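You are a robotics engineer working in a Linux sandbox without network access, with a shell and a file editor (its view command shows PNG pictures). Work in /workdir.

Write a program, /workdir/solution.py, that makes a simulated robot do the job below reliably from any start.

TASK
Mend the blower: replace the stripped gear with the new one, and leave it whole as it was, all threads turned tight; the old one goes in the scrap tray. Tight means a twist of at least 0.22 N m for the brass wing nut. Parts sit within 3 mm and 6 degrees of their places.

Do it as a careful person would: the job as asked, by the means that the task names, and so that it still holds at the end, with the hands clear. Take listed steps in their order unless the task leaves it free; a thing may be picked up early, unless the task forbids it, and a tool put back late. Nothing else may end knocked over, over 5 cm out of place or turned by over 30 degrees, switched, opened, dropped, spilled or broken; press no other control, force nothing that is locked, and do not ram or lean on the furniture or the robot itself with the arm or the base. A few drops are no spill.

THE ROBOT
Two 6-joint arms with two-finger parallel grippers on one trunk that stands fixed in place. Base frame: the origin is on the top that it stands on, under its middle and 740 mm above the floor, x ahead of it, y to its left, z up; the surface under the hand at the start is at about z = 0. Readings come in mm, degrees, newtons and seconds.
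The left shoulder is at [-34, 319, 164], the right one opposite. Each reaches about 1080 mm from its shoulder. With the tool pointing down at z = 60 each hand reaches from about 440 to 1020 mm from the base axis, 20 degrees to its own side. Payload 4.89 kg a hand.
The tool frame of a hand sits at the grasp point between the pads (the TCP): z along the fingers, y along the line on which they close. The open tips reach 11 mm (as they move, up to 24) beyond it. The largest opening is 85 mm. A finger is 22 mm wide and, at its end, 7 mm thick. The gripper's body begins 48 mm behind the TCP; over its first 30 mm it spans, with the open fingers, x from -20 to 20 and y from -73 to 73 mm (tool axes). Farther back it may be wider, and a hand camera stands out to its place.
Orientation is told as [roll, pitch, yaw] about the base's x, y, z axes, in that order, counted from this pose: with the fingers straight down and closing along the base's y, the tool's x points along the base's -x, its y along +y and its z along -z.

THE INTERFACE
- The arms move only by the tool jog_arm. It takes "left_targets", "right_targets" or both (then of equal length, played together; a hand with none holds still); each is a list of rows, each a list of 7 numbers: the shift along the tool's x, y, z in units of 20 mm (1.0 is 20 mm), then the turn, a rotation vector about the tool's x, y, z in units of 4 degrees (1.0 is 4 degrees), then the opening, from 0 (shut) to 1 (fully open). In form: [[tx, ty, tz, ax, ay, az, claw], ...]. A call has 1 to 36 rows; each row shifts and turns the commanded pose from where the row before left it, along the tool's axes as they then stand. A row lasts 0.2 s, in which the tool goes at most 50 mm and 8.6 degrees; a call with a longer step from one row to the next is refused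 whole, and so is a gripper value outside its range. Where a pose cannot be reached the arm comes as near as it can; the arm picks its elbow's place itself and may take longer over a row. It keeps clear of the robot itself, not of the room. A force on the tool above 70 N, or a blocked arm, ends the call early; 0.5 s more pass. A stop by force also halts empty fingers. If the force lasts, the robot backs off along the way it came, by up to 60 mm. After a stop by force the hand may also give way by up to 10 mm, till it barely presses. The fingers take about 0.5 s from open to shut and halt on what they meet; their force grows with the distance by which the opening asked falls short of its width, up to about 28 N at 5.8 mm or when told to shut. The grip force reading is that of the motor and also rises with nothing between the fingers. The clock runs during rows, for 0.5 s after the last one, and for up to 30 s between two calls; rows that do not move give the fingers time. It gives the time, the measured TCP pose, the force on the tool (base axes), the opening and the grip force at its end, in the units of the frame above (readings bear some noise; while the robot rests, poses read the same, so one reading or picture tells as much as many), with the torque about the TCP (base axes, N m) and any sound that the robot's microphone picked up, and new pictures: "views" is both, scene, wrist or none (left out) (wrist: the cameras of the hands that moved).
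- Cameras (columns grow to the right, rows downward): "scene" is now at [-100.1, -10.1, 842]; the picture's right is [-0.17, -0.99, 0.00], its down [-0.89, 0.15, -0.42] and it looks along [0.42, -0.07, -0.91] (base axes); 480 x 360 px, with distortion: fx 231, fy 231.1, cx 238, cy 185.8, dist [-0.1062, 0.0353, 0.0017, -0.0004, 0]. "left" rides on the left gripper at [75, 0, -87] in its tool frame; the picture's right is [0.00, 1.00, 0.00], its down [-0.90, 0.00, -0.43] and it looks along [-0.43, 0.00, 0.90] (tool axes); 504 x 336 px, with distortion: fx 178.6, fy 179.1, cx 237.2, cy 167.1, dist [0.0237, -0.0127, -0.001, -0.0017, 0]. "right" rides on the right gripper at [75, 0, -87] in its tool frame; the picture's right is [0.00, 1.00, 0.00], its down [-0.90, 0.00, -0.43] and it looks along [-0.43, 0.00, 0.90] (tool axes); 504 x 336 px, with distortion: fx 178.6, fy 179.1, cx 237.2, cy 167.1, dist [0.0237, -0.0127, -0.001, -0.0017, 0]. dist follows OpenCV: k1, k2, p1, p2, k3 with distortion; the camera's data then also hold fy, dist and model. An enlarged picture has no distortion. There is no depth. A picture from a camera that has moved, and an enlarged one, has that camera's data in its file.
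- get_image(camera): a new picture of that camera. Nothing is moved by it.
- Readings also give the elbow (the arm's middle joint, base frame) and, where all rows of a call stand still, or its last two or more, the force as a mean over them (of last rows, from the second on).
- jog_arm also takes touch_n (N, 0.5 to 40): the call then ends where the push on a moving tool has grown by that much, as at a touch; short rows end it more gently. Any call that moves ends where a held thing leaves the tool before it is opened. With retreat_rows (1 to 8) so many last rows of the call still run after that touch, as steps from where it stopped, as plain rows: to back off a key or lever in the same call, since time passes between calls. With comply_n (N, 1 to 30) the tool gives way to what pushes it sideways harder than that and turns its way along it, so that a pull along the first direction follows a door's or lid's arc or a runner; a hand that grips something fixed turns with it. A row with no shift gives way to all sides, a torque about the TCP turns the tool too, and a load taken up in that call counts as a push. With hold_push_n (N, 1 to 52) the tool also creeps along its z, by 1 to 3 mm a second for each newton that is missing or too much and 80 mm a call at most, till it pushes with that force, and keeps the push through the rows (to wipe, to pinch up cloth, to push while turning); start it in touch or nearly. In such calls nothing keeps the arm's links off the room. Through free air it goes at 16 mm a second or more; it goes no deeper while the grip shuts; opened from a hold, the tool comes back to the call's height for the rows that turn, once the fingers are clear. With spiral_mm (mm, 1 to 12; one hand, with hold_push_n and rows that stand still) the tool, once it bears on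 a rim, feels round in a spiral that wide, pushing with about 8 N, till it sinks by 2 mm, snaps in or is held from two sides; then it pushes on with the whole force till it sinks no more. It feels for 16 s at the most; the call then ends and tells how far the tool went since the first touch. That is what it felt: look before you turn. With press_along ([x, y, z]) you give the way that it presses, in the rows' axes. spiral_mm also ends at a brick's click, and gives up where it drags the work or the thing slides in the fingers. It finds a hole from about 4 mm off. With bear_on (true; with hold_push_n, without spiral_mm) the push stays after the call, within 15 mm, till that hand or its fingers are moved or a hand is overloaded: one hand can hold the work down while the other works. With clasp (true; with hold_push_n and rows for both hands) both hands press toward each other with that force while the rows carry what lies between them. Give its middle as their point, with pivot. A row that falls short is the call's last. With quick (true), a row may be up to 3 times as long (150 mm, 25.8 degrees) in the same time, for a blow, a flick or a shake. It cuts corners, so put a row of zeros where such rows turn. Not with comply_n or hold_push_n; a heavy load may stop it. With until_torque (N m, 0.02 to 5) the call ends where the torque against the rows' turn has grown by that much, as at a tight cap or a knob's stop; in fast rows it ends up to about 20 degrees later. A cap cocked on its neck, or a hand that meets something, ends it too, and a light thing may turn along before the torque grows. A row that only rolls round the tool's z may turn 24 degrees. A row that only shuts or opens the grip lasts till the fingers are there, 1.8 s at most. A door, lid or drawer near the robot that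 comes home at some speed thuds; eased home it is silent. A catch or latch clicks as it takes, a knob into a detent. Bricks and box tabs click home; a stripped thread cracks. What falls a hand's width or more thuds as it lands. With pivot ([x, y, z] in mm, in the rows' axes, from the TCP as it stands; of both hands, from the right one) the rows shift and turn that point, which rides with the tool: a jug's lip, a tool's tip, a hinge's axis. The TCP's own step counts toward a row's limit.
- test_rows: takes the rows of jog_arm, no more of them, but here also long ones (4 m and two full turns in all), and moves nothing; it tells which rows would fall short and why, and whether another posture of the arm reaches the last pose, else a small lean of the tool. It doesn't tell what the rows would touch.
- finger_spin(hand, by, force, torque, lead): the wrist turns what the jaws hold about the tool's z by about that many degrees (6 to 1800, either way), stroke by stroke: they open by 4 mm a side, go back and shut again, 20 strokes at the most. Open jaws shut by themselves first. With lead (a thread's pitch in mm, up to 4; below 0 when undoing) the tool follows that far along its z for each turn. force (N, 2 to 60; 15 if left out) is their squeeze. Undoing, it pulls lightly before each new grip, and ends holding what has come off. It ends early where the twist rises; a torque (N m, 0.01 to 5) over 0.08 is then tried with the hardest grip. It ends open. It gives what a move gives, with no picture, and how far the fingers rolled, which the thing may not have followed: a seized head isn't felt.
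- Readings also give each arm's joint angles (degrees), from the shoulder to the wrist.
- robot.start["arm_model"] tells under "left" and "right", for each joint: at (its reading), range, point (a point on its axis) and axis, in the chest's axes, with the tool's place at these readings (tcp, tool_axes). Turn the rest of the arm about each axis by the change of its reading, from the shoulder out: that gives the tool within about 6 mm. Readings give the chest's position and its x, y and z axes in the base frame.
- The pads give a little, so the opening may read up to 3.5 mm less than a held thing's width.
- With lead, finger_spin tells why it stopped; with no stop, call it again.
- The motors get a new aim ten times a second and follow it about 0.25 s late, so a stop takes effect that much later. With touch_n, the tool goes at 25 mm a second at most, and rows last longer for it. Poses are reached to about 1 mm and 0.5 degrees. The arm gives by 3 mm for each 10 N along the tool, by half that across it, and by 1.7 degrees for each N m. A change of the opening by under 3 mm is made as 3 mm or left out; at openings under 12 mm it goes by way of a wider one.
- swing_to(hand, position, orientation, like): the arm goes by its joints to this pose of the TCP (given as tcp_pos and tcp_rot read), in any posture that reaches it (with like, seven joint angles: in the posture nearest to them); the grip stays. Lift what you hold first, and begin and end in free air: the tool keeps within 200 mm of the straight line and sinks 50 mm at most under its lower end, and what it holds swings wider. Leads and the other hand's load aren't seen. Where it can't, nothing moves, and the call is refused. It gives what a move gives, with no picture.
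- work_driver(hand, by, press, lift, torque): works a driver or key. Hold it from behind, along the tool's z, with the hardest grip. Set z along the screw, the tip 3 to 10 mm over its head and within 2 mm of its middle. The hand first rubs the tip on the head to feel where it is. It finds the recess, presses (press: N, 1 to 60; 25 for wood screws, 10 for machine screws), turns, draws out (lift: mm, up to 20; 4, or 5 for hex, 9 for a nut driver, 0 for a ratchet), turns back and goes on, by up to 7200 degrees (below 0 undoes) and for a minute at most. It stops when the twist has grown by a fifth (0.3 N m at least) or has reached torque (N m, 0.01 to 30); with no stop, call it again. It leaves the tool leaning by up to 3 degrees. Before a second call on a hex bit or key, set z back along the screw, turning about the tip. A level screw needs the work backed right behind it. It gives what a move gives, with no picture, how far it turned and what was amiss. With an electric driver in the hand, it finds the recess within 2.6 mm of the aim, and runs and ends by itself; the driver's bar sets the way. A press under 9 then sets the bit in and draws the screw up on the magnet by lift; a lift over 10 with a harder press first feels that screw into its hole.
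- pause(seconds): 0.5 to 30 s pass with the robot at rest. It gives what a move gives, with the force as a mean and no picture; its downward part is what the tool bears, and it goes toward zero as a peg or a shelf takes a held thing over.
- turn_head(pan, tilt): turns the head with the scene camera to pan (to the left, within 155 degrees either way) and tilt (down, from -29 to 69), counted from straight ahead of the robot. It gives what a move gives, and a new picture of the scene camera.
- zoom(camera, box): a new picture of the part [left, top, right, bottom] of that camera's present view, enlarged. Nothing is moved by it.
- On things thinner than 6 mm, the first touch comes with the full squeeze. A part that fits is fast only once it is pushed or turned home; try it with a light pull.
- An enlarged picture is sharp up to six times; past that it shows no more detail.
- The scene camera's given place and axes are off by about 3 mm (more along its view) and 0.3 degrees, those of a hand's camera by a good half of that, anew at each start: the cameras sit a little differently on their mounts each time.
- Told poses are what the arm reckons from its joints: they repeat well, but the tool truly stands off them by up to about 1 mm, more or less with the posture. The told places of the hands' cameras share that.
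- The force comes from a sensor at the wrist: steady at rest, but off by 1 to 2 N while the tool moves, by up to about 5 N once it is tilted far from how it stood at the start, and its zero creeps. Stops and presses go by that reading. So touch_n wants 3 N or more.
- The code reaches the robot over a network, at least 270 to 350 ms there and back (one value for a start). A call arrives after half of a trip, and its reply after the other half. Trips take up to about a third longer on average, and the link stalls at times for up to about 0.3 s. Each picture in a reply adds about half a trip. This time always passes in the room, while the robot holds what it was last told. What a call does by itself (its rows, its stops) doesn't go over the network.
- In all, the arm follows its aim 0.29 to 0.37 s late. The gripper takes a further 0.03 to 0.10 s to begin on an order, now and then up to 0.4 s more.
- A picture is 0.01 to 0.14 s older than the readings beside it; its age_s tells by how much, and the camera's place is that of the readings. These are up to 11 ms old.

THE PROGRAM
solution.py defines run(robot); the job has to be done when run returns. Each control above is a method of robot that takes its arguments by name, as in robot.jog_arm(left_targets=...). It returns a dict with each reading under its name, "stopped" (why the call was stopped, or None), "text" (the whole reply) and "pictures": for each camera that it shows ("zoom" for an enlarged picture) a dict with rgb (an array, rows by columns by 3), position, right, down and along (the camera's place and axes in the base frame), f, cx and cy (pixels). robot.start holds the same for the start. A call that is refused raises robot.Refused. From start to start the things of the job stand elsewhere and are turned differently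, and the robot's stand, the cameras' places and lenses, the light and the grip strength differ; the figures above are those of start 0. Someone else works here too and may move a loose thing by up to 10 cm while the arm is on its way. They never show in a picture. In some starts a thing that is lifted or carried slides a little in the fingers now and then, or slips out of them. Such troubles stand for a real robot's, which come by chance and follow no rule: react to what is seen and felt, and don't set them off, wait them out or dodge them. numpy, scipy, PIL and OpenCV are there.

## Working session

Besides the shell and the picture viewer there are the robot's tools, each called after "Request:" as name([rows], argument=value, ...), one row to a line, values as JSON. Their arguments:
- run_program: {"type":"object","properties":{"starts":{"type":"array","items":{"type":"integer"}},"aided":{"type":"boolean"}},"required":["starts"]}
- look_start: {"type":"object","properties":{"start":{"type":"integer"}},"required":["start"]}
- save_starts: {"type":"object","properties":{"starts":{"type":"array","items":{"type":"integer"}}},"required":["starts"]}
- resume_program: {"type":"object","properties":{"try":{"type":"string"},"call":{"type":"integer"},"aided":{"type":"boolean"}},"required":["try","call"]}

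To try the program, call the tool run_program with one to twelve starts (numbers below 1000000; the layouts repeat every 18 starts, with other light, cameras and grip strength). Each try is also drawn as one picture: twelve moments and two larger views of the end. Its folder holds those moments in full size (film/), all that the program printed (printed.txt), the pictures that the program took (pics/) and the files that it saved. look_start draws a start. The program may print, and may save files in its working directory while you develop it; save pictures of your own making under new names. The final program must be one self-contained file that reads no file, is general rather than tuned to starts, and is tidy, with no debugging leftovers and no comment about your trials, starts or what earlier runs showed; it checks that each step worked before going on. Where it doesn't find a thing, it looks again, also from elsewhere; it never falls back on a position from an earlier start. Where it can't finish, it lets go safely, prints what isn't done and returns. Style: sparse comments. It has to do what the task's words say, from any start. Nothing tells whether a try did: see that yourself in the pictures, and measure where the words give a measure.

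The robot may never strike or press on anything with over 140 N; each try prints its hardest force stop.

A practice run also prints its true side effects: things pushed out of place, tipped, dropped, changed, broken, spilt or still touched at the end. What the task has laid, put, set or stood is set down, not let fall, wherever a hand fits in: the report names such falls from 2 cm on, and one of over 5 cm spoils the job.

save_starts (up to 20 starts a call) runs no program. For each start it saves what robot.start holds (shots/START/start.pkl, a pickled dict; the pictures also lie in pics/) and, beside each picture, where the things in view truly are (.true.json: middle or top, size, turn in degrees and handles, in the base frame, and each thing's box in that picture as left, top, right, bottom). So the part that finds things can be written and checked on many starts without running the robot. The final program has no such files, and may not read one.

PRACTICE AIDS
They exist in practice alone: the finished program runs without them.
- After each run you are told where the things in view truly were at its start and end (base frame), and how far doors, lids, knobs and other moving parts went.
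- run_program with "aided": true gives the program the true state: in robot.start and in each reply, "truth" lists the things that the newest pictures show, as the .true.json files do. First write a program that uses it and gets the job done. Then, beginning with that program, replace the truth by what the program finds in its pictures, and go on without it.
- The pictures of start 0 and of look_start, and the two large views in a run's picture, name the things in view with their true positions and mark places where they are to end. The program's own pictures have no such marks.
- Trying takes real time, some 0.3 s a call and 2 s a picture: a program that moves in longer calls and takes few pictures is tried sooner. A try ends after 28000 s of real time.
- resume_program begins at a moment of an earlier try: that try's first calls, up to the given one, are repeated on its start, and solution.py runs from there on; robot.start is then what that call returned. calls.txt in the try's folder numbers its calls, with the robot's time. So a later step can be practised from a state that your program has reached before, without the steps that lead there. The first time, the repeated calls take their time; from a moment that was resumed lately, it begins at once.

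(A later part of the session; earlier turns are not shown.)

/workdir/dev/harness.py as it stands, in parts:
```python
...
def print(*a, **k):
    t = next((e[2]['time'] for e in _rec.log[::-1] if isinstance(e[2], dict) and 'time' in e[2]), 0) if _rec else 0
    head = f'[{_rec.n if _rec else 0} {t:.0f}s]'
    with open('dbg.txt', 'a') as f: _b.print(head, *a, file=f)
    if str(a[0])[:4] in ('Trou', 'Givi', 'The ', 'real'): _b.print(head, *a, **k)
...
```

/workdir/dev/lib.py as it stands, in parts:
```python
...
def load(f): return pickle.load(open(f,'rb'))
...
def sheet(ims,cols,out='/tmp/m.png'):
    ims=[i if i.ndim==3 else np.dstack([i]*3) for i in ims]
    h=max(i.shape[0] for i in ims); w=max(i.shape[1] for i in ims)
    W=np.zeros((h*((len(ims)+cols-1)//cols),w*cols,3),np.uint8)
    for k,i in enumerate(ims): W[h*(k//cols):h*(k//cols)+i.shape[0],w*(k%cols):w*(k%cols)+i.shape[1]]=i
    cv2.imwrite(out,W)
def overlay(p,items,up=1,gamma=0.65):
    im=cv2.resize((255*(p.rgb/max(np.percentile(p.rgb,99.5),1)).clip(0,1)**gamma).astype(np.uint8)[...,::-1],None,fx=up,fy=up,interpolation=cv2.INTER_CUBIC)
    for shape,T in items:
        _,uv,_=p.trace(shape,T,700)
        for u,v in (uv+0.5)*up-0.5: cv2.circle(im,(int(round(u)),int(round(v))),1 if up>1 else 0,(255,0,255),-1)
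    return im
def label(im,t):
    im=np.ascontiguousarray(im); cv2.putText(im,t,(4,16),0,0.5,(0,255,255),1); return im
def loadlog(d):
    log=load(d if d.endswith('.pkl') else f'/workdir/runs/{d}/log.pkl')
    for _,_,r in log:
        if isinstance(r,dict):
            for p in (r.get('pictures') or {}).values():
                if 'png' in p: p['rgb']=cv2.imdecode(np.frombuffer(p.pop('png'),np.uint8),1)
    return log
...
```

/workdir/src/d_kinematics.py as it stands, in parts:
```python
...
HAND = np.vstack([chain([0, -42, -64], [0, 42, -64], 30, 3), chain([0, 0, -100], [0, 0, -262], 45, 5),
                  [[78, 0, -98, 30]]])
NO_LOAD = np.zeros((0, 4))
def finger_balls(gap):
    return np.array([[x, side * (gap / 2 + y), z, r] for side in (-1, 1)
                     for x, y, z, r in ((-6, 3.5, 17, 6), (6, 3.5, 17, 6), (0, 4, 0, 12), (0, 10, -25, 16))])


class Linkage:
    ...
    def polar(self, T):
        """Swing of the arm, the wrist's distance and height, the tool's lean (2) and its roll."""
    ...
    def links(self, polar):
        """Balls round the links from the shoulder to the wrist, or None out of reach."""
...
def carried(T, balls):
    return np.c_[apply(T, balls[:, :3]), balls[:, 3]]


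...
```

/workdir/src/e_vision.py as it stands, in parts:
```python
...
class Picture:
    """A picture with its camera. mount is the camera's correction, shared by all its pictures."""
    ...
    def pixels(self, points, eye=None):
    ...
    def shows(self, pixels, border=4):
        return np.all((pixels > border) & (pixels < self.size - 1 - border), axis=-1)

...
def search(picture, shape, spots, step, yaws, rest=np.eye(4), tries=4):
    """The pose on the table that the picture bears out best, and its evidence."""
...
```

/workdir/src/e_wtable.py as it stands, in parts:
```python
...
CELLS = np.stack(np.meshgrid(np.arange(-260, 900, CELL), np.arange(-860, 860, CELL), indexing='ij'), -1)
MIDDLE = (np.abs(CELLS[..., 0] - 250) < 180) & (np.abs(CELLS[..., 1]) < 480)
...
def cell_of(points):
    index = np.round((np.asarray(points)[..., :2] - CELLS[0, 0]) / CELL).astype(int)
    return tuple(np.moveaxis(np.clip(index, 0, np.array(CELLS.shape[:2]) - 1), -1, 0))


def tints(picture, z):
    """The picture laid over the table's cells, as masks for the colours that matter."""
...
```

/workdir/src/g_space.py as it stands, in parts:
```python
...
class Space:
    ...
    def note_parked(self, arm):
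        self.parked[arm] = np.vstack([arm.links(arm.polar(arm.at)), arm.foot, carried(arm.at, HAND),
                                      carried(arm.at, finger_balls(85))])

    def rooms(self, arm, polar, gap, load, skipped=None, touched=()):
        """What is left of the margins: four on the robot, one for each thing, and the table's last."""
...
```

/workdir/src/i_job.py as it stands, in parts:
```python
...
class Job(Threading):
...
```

View /tmp/m.png

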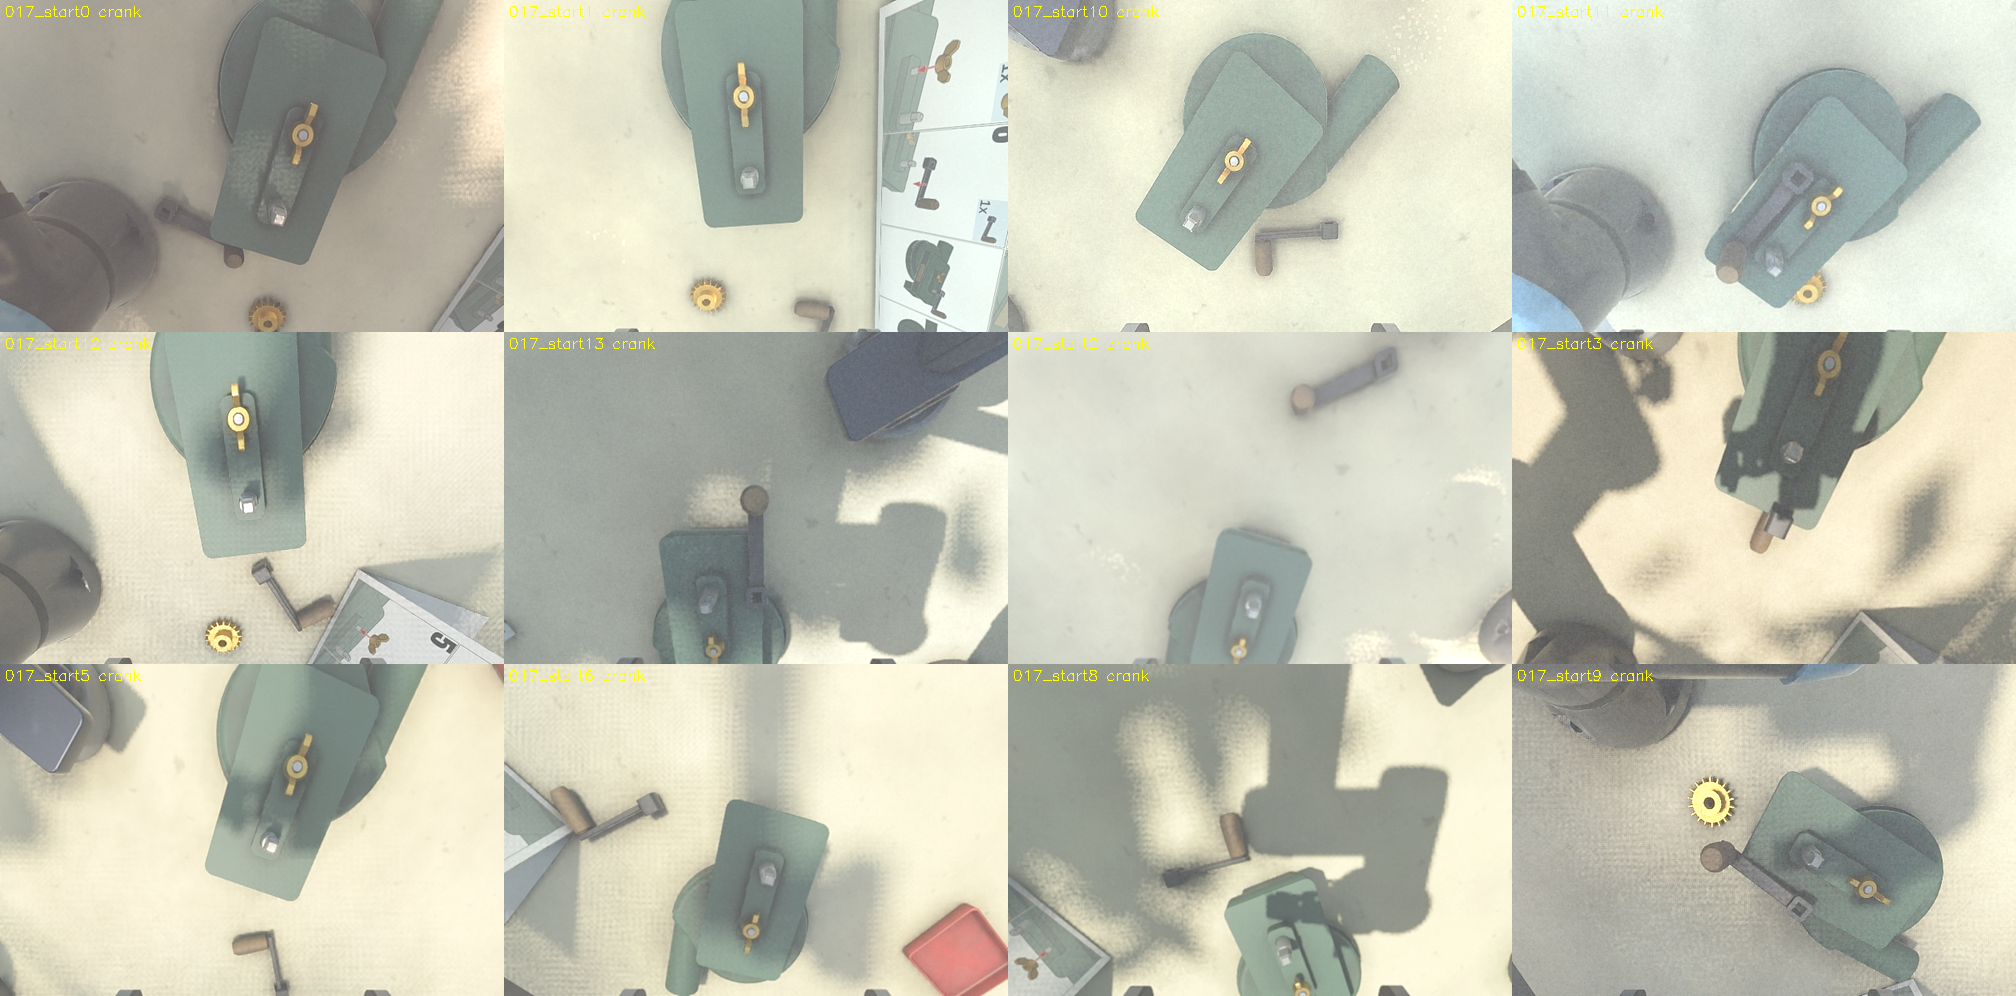

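View /tmp/m2.png

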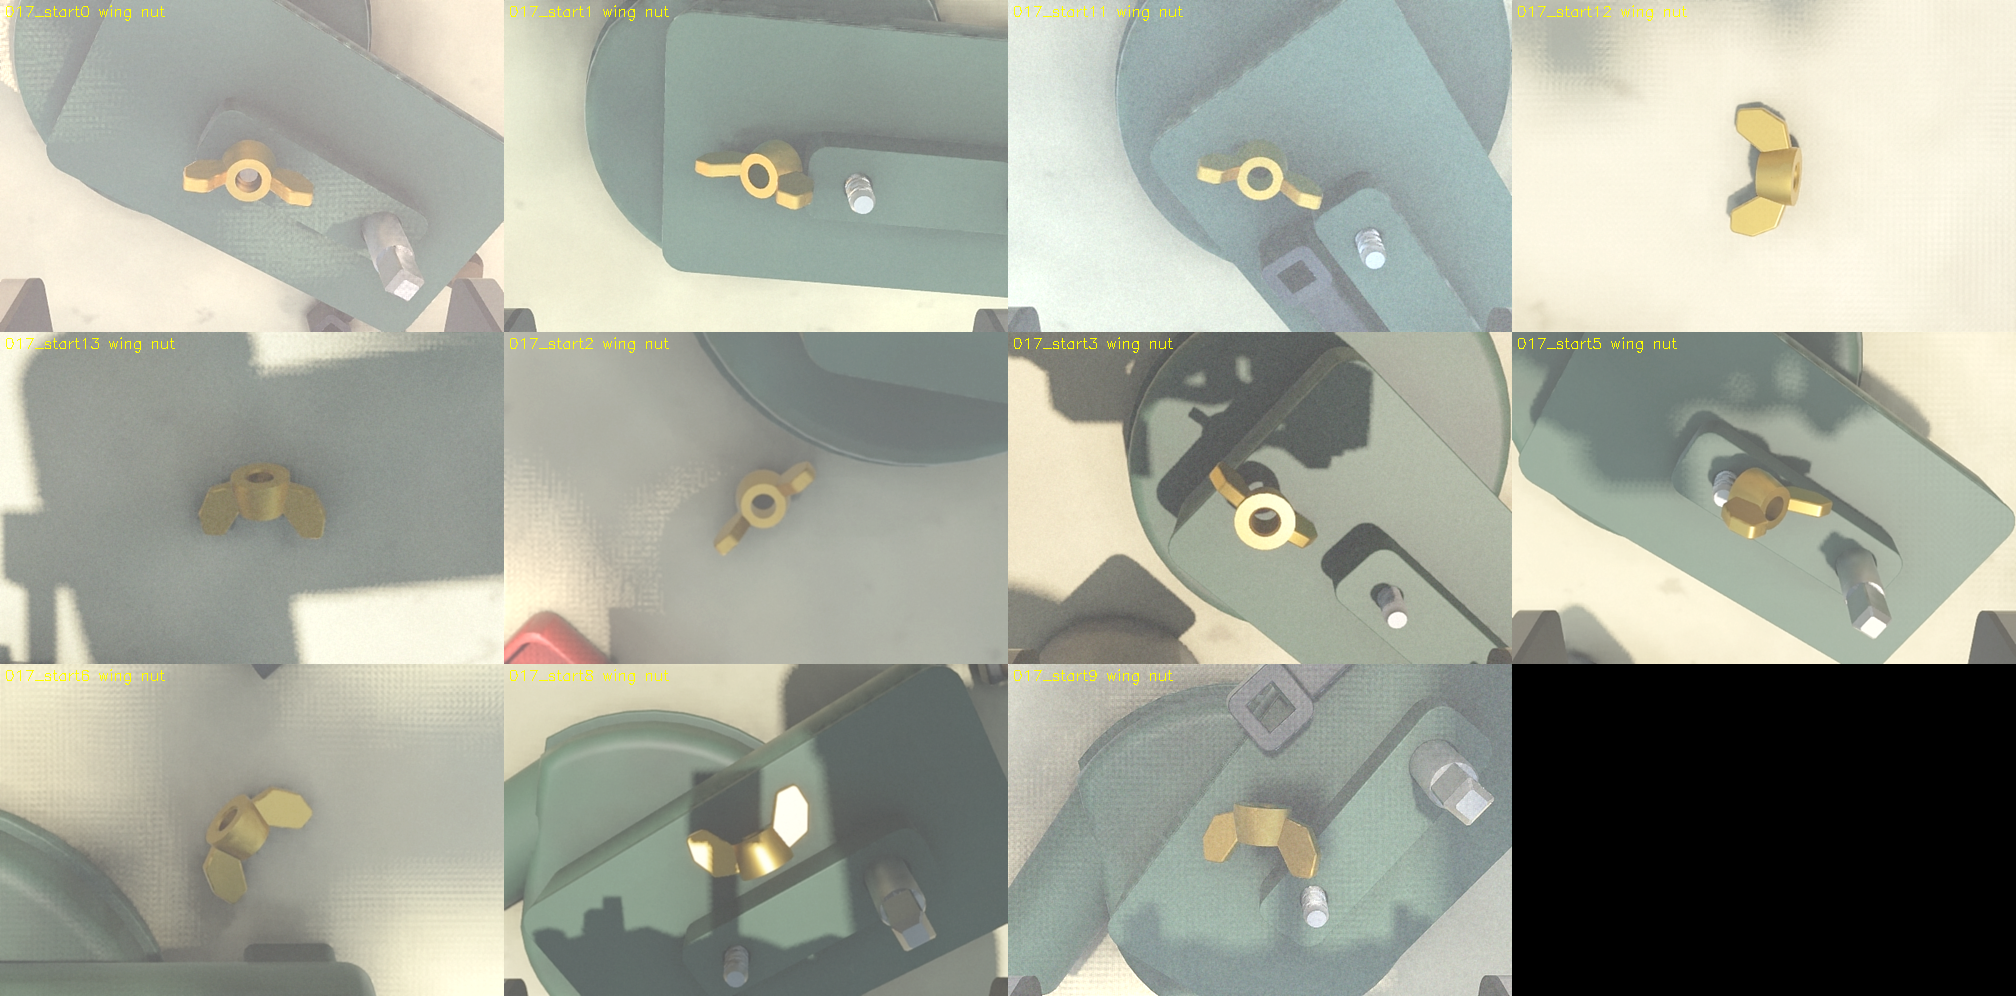

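View /tmp/m3.png

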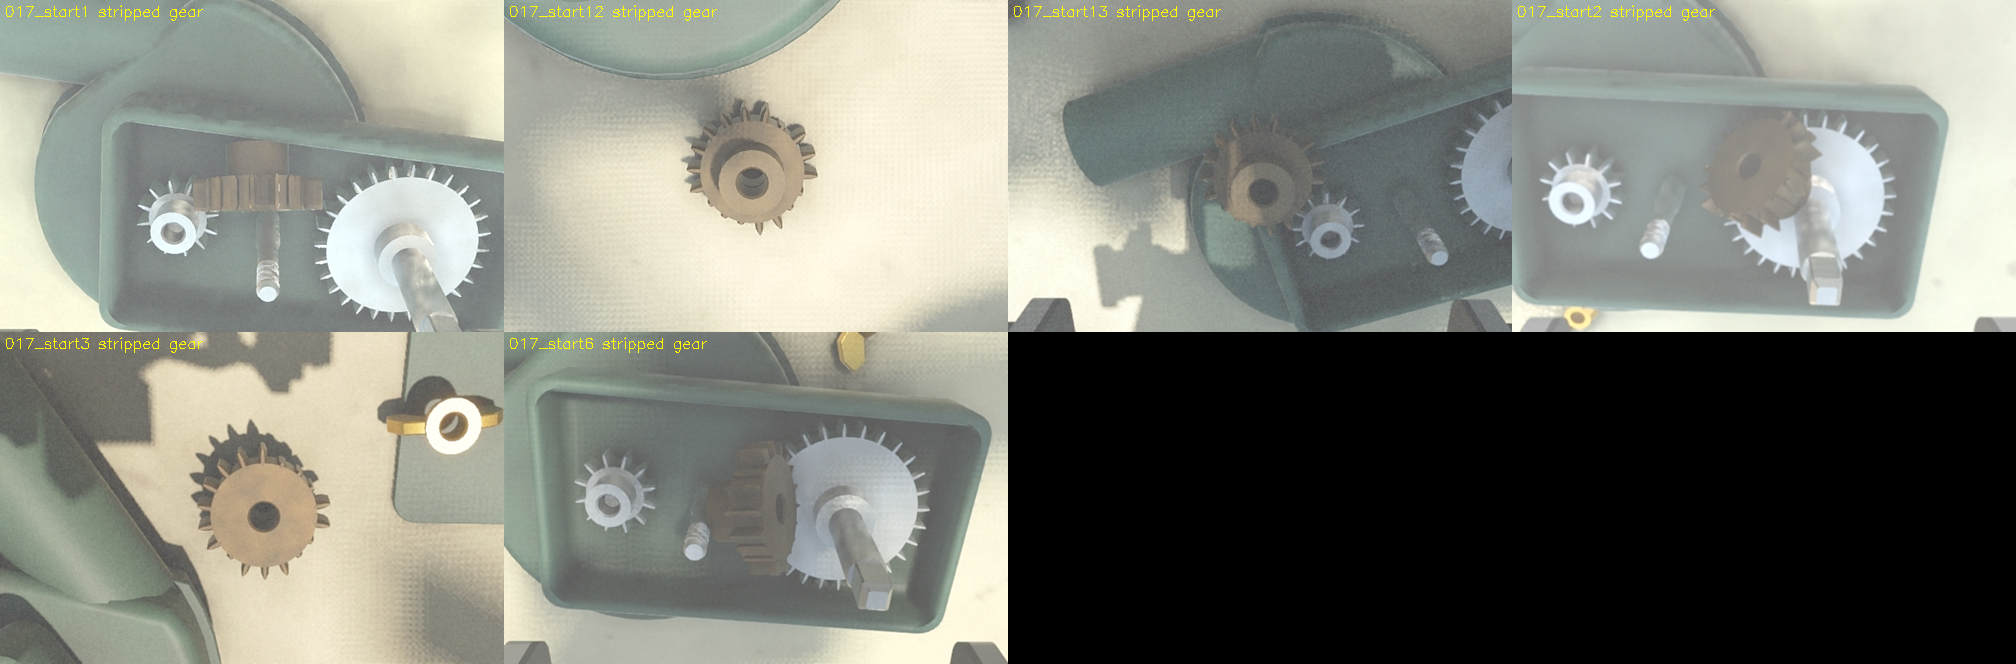

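```bash
cd /workdir/dev && cat > v.py <<'EOF'
from lib import *
for d,n in (('016_start204',132),('017_start13',171)):
    L=loadlog(d)
    for k in range(n-2,n+1):
        r=L[k][2]; print(d,k,L[k][0],{a:(len(b) if isinstance(b,list) else b) for a,b in L[k][1].items()}); print('   ',r['text'].replace('\n',' | ')[:1500])
EOF
python v.py; tail -12 ../runs/017_start13/dbg.txt
```

```text
016_start204 130 zoom {'camera': 'right', 'box': 4}
    2.33 times; it has an f, cx and cy of its own
016_start204 131 test_rows {'right_targets': 16}
    every row is in reach
016_start204 132 jog_arm {'right_targets': 23}
    time: 297.6 | left_tcp_pos: [36.1, 254.0, 684.2] | left_tcp_rot: [0.1, 0.0, -44.8] | left_ft_force: [0.0, -0.6, -0.6] | left_moment: [0.12, 0.01, 0.01] | left_finger_gap: 85.2 | left_gripper_force: 0.0 | left_joint angles: [45.3, -20.2, 0.0, 42.3, 22.1, 90.1, 0.5] | left_elbow: [-47.9, 519.1, 563.1] | right_tcp_pos: [31.4, -252.9, 683.0] | right_tcp_rot: [-0.3, -0.4, 44.8] | right_ft_force: [0.2, 0.6, 0.0] | right_moment: [-0.1, 0.03, 0.0] | right_finger_gap: 42.5 | right_gripper_force: 0.1 | right_joint angles: [48.2, -20.2, 0.0, 42.9, 23.0, 90.3, 3.5] | right_elbow: [-43.1, -525.0, 563.1] | right joints allow a turn about the tool's z of: [170.0, -170.0] | chest position: [-0.1, -0.0, 164.0] | chest axes: [[1.0, 0.0, 0.0], [0.0, 1.0, 0.0], [0.0, 0.0, 1.0]] | head pan, tilt: [0.1, 65.9]
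017_start13 169 jog_arm {'left_targets': 13, 'touch_n': 8}
    time: 364.8 | left_tcp_pos: [167.2, -340.4, 91.9] | left_tcp_rot: [0.1, 0.1, -117.3] | left_ft_force: [-0.1, -0.2, -0.1] | left_moment: [0.01, -0.02, 0.0] | left_finger_gap: 42.0 | left_gripper_force: 0.0 | left_joint angles: [72.0, 43.1, 0.0, 67.9, 111.0, 90.1, -45.3] | left_elbow: [143.0, 142.0, 475.0] | left hand out of reach, approached as far as the arm can: row 7 (row 7: the arm would meet the other arm; short by 3.0 mm and 0.0 degrees) | right_tcp_pos: [37.3, -256.2, 683.6] | right_tcp_rot: [0.0, 0.1, 45.3] | right_ft_force: [0.4, 0.3, 0.4] | right_moment: [-0.02, 0.05, -0.03] | right_finger_gap: 85.2 | right_gripper_force: 0.0 | right_joint angles: [43.9, -20.5, 0.0, 42.4, 21.8, 90.0, -1.4] | right_elbow: [-51.8, -518.1, 562.0] | left joints allow a turn about the tool's z of: [0.0, -10.0] | chest position: [0.1, -0.1, 164.1] | chest axes: [[1.0, 0.0, 0.0], [0.0, 1.0, 0.0], [0.0, 0.0, 1.0]] | head pan, tilt: [0.0, 66.1]
017_start13 170 zoom {'camera': 'left', 'box': 4}
    5.37 times; it has an f, cx and cy of its own
017_start13 171 jog_arm {'left_targets': 7}
    time: 366.5 | left_tcp_pos: [167.2, -340.4, 92.1] | left_tcp_rot: [0.1, 0.1, -117.3] | left_ft_force: [-0.4, -0.1, 0.1] | left_moment: [0.0, -0.06, 0.0] | left_finger_gap: 42.0 | left_gripper_force: 0.0 | left_joint angles: [72.0, 43.1, 0.0, 67.9, 111.0, 90.1, -45.3] | left_elbow: [143.0, 142.0, 475.0] | left hand out of reach, approached as far as the arm can: row 1 (row 1: the arm would meet the other arm; short by 5.0 mm and 0.0 degrees) | right_tcp_pos: [37.3, -256.2, 683.6] | right_tcp_rot: [0.0, 0.1, 45.3] | right_ft_force: [0.4, 0.3, 0.5] | right_moment: [-0.01, 0.06, -0.03] | right_finger_gap: 85.2 | right_gripper_force: 0.1 | right_joint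 angles: [43.9, -20.5, 0.0, 42.4, 21.8, 90.0, -1.4] | right_elbow: [-51.8, -518.1, 562.0] | left joints allow a turn about the tool's z of: [0.0, -10.0] | chest position: [0.1, -0.1, 164.1] | chest axes: [[1.0, 0.0, 0.0], [0.0, 1.0, 0.0], [0.0, 0.0, 1.0]] | head pan, tilt: [0.0, 66.1]
[157 334s]   go left [ 173. -334.  105.] [  71.  750.  183.   -0.    0. -100.] 2 685
[159 342s]   sight new gear [-4.28 -7.92 -0.04 -0.02  0.    0.02] 0.46
[160 342s]   go left [ 169. -292.  155.] [ 71. 707. 233.  -0.   0.  -0.] 2 155
[162 347s]   sight new gear [ 0.38  2.63 -0.03 -0.   -0.01  0.01] 0.46
[163 347s]   go left [ 219. -289.  105.] [ 67. 714. 183.  -0.   0. 100.] 2 155
[165 353s]   sight new gear [-3.07 -0.8   0.15  0.   -0.    0.04] 0.55
[165 353s] mount left [-0.51  1.44  0.62  0.14 -0.29  0.18] [0.44, 0.45, 0.53] [ 167.44 -340.47    0.07] 2.99 0.02
[166 353s]   go left [ 167. -340.  124.] [ 72. 756. 202.  -0.  -0. -45.] 4 180
[168 361s]   sight new gear [-0.09 -0.19 -0.09  0.    0.02 -0.08] 0.49
[170 365s]   sight new gear [ 0.17 -0.25 -0.02 -0.01  0.02  0.07] 0.44
[171 366s] Giving up the left hand did not arrive: it fell short
[171 366s] real 735 cpu 31
```

```bash
cd /workdir/dev && cat > v.py <<'EOF'
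from lib import *
L=loadlog('017_start13')
class R:
    Refused=Exception
    start=L[0][2]
J=Job(R); J.link.readings=L[171][2]
l,r=J.arms; print(l.base,r.base)
J.space.note_parked(r); J.space.note_parked(l)
pol=l.polar(l.at); links=l.links(pol); hand=carried(l.at,HAND); fing=carried(l.at,finger_balls(42))
P=J.space.parked[r]
for name,b in (('links',links),('hand',hand),('fing',fing)):
    D=cdist(b[:,:3],P[:,:3])-b[:,None,3]-P[None,:,3]; i,j=np.unravel_index(D.argmin(),D.shape); print(name,D.min(),i,b[i],j,P[j])
print(J.space.rooms(l,pol,42,NO_LOAD)[:4])
# all "would meet" remarks in all logs
import re
for d in sorted(glob.glob('../runs/01[1-7]*')):
    try: LL=load(d+'/log.pkl')
    except Exception: continue
    for n,(c,k,r) in enumerate(LL):
        if isinstance(r,dict):
            m=re.search(r'[^\n]*(would meet|out of reach|fall short)[^\n]*',r.get('text',''))
            if m: print(d[8:],n,c,m.group(0)[:230])
EOF
python v.py
```

```text
[ 60.1 419.9 164.1] [  60.1 -420.1  164.1]
links 99.88357244119575 25 [ 166.63 -340.58  334.2    44.  ] 29 [  60.1 -420.1  164.1   72. ]
hand 19.17714389273536 3 [ 166.96 -340.48  192.1    45.  ] 29 [  60.1 -420.1  164.1   72. ]
fing 35.03408258565176 3 [ 139.59 -326.2   117.05   16.  ] 28 [  60.1  -420.1   116.07   72.  ]
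[350.33 480.31  29.62  -5.82]
011_start65 3 test_rows right hand would fall short: row 7, 8, 9, 10, 11, 12, 13, 14, 15, 16, 17, 18, 19, 20 (row 7: joint 1 at its end (1 is at the shoulder); short by 14.0 mm and 1.0 degrees; another posture of the arm reaches the last pose)
011_start65 4 jog_arm right hand out of reach, approached as far as the arm can: row 9 (row 9: joint 1 at its end (1 is at the shoulder); short by 27.0 mm and 1.0 degrees)
017_start13 169 jog_arm left hand out of reach, approached as far as the arm can: row 7 (row 7: the arm would meet the other arm; short by 3.0 mm and 0.0 degrees)
017_start13 171 jog_arm left hand out of reach, approached as far as the arm can: row 1 (row 1: the arm would meet the other arm; short by 5.0 mm and 0.0 degrees)
```

```bash
cd /workdir/dev && cat > drops.py <<'EOF'
from lib import *
import os
def drops(want='',pat='017_*'):
    for d in sorted(glob.glob('/workdir/runs/'+pat)):
        if not os.path.exists(d+'/drops.pkl'): continue
        L=None
        for rec in load(d+'/drops.pkl'):
            if want in rec['name']:
                L=L or loadlog(d+'/log.pkl'); rec['L']=L; rec['run']=d.split('/')[-1]
                yield rec
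EOF
cat > v.py <<'EOF'
from drops import *
ims=[]
for rec in drops():
    if rec['name']=='crank' and len(sys.argv)<2: continue
    n=rec['views'][0][0]; L=rec['L']
    p=Picture(L[n-1][2]['pictures'][rec['arm']] if rec['arm'] in L[n-1][2]['pictures'] else list(L[n-1][2]['pictures'].values())[0],rec['mount'])
    z=40
    m=tints(p,z)['gold']
    px=p.pixels(np.dstack([CELLS,np.full(CELLS.shape[:2],z)])).astype(np.float32)
    im=cv2.remap(overlay(p,[]),px,None,cv2.INTER_LINEAR)
    i,j=cell_of(rec['last'][:2,3]); sl=np.s_[max(i-55,0):i+55,max(j-55,0):j+55]
    im=cv2.resize(im[sl],None,fx=3,fy=3); mm=cv2.resize(np.uint8(m[sl]),None,fx=3,fy=3,interpolation=0)
    cv2.drawContours(im,cv2.findContours(mm,cv2.RETR_LIST,1)[0],-1,(255,0,255),1)
    ims.append(label(im,rec['run'][4:]+' '+rec['name']))
sheet(ims,6)
EOF
python v.py
```

```text
(no output)
```

View /tmp/m.png

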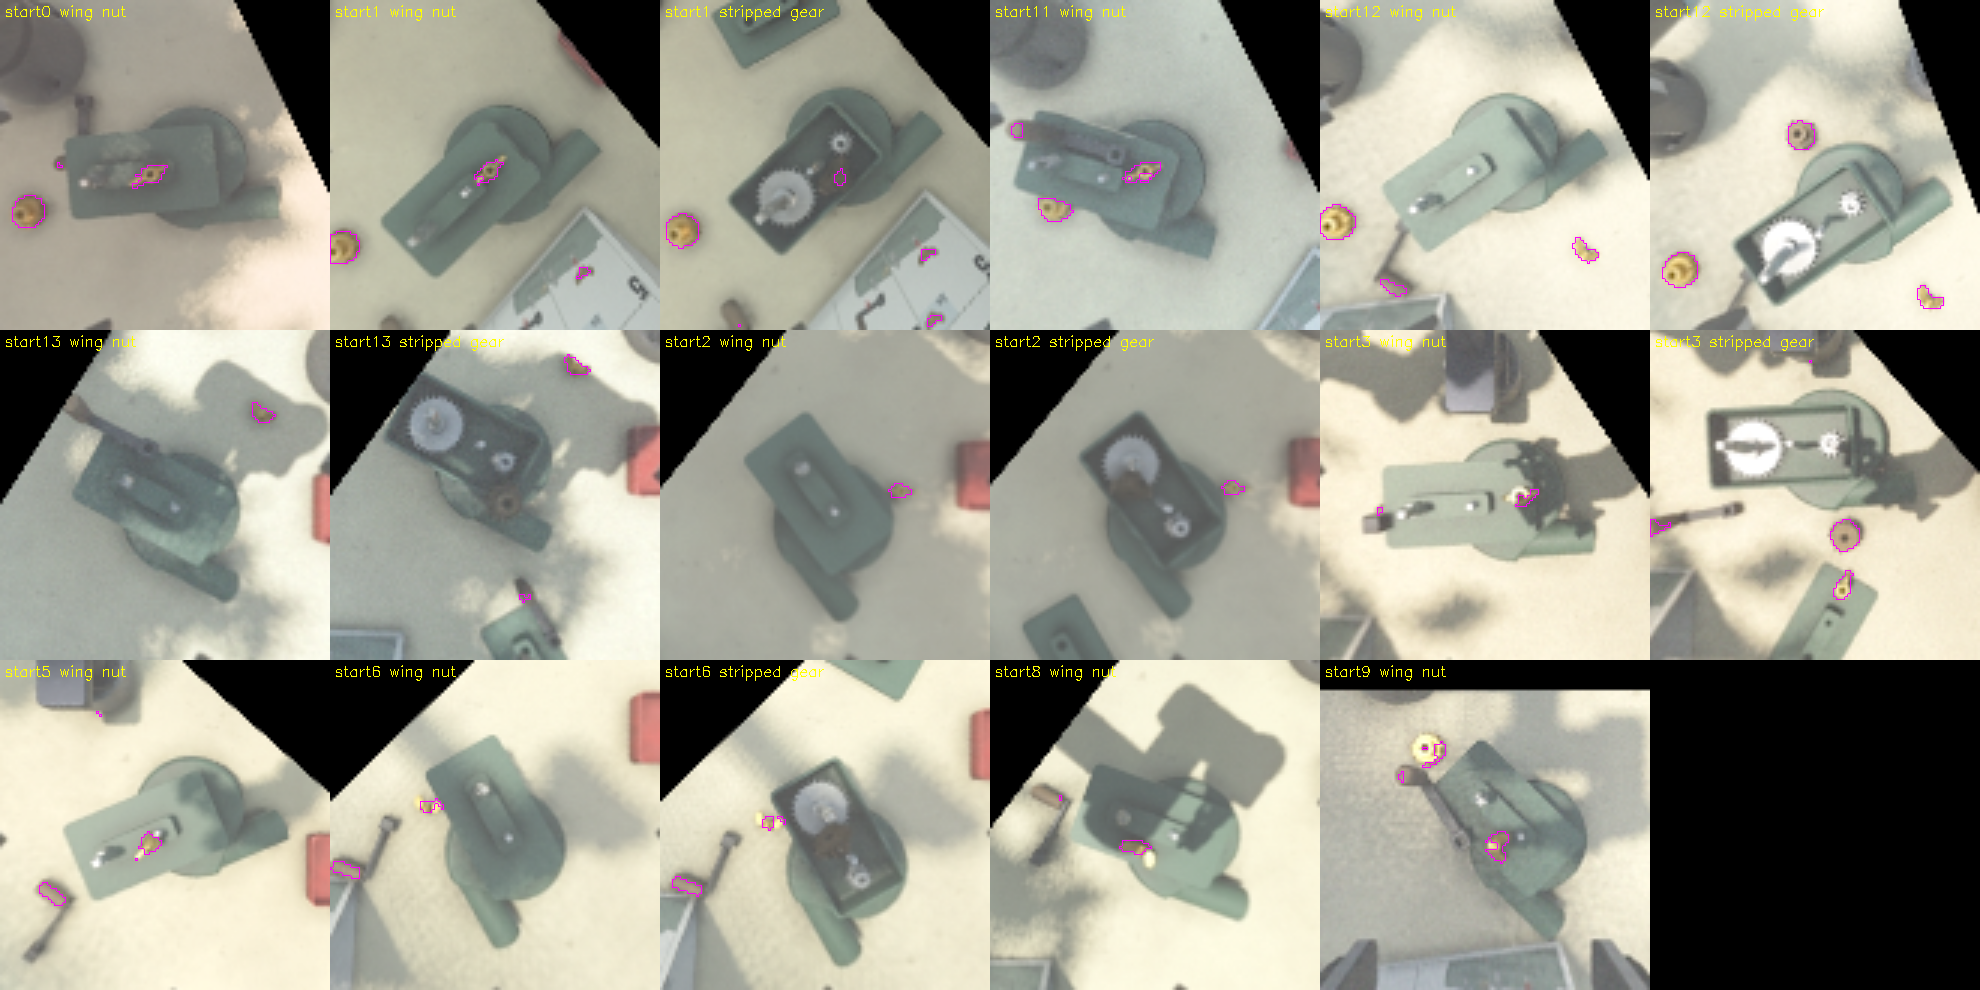

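```bash
cd /workdir/dev && cat > v.py <<'EOF'
from drops import *
ims=[]
for rec in drops():
    if rec['name']=='wing nut': continue
    n=rec['views'][0][0]; L=rec['L']
    p=Picture(list(L[n-1][2]['pictures'].values())[0],rec['mount'])
    z=40
    px=p.pixels(np.dstack([CELLS,np.full(CELLS.shape[:2],z)])).astype(np.float32)
    rgb = cv2.remap(cv2.GaussianBlur(p.rgb.astype(np.float32), (0, 0), 0.7), px, None, cv2.INTER_LINEAR)
    seen=p.shows(px,1)
    red, green, blue = np.log(cv2.GaussianBlur(rgb, (0, 0), 0.8) + 3).transpose(2, 0, 1)
    warmth, greenness = red - blue, green - 0.52 * red - 0.48 * blue
    usual = seen & MIDDLE if np.sum(seen & MIDDLE) > 500 else seen
    shade = np.percentile(warmth[usual], 25); greenness -= np.median(greenness[usual])
    warmer, bluer, redder = (layer - cv2.GaussianBlur(layer, (0, 0), 10) for layer in (warmth, blue, red-green))
    m=seen&(greenness>-0.13)&(warmer>0.07)&(redder>0.05)&(bluer<-0.02)
    im=cv2.remap(overlay(p,[]),px,None,cv2.INTER_LINEAR)
    i,j=cell_of(rec['last'][:2,3]); sl=np.s_[max(i-55,0):i+55,max(j-55,0):j+55]
    im=cv2.resize(im[sl],None,fx=3,fy=3); mm=cv2.resize(np.uint8(m[sl]),None,fx=3,fy=3,interpolation=0)
    cv2.drawContours(im,cv2.findContours(mm,cv2.RETR_LIST,1)[0],-1,(255,0,255),1)
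    ims.append(label(im,rec['run'][4:]+' '+rec['name']))
sheet(ims,6)
EOF
python v.py
```

```text
(no output)
```

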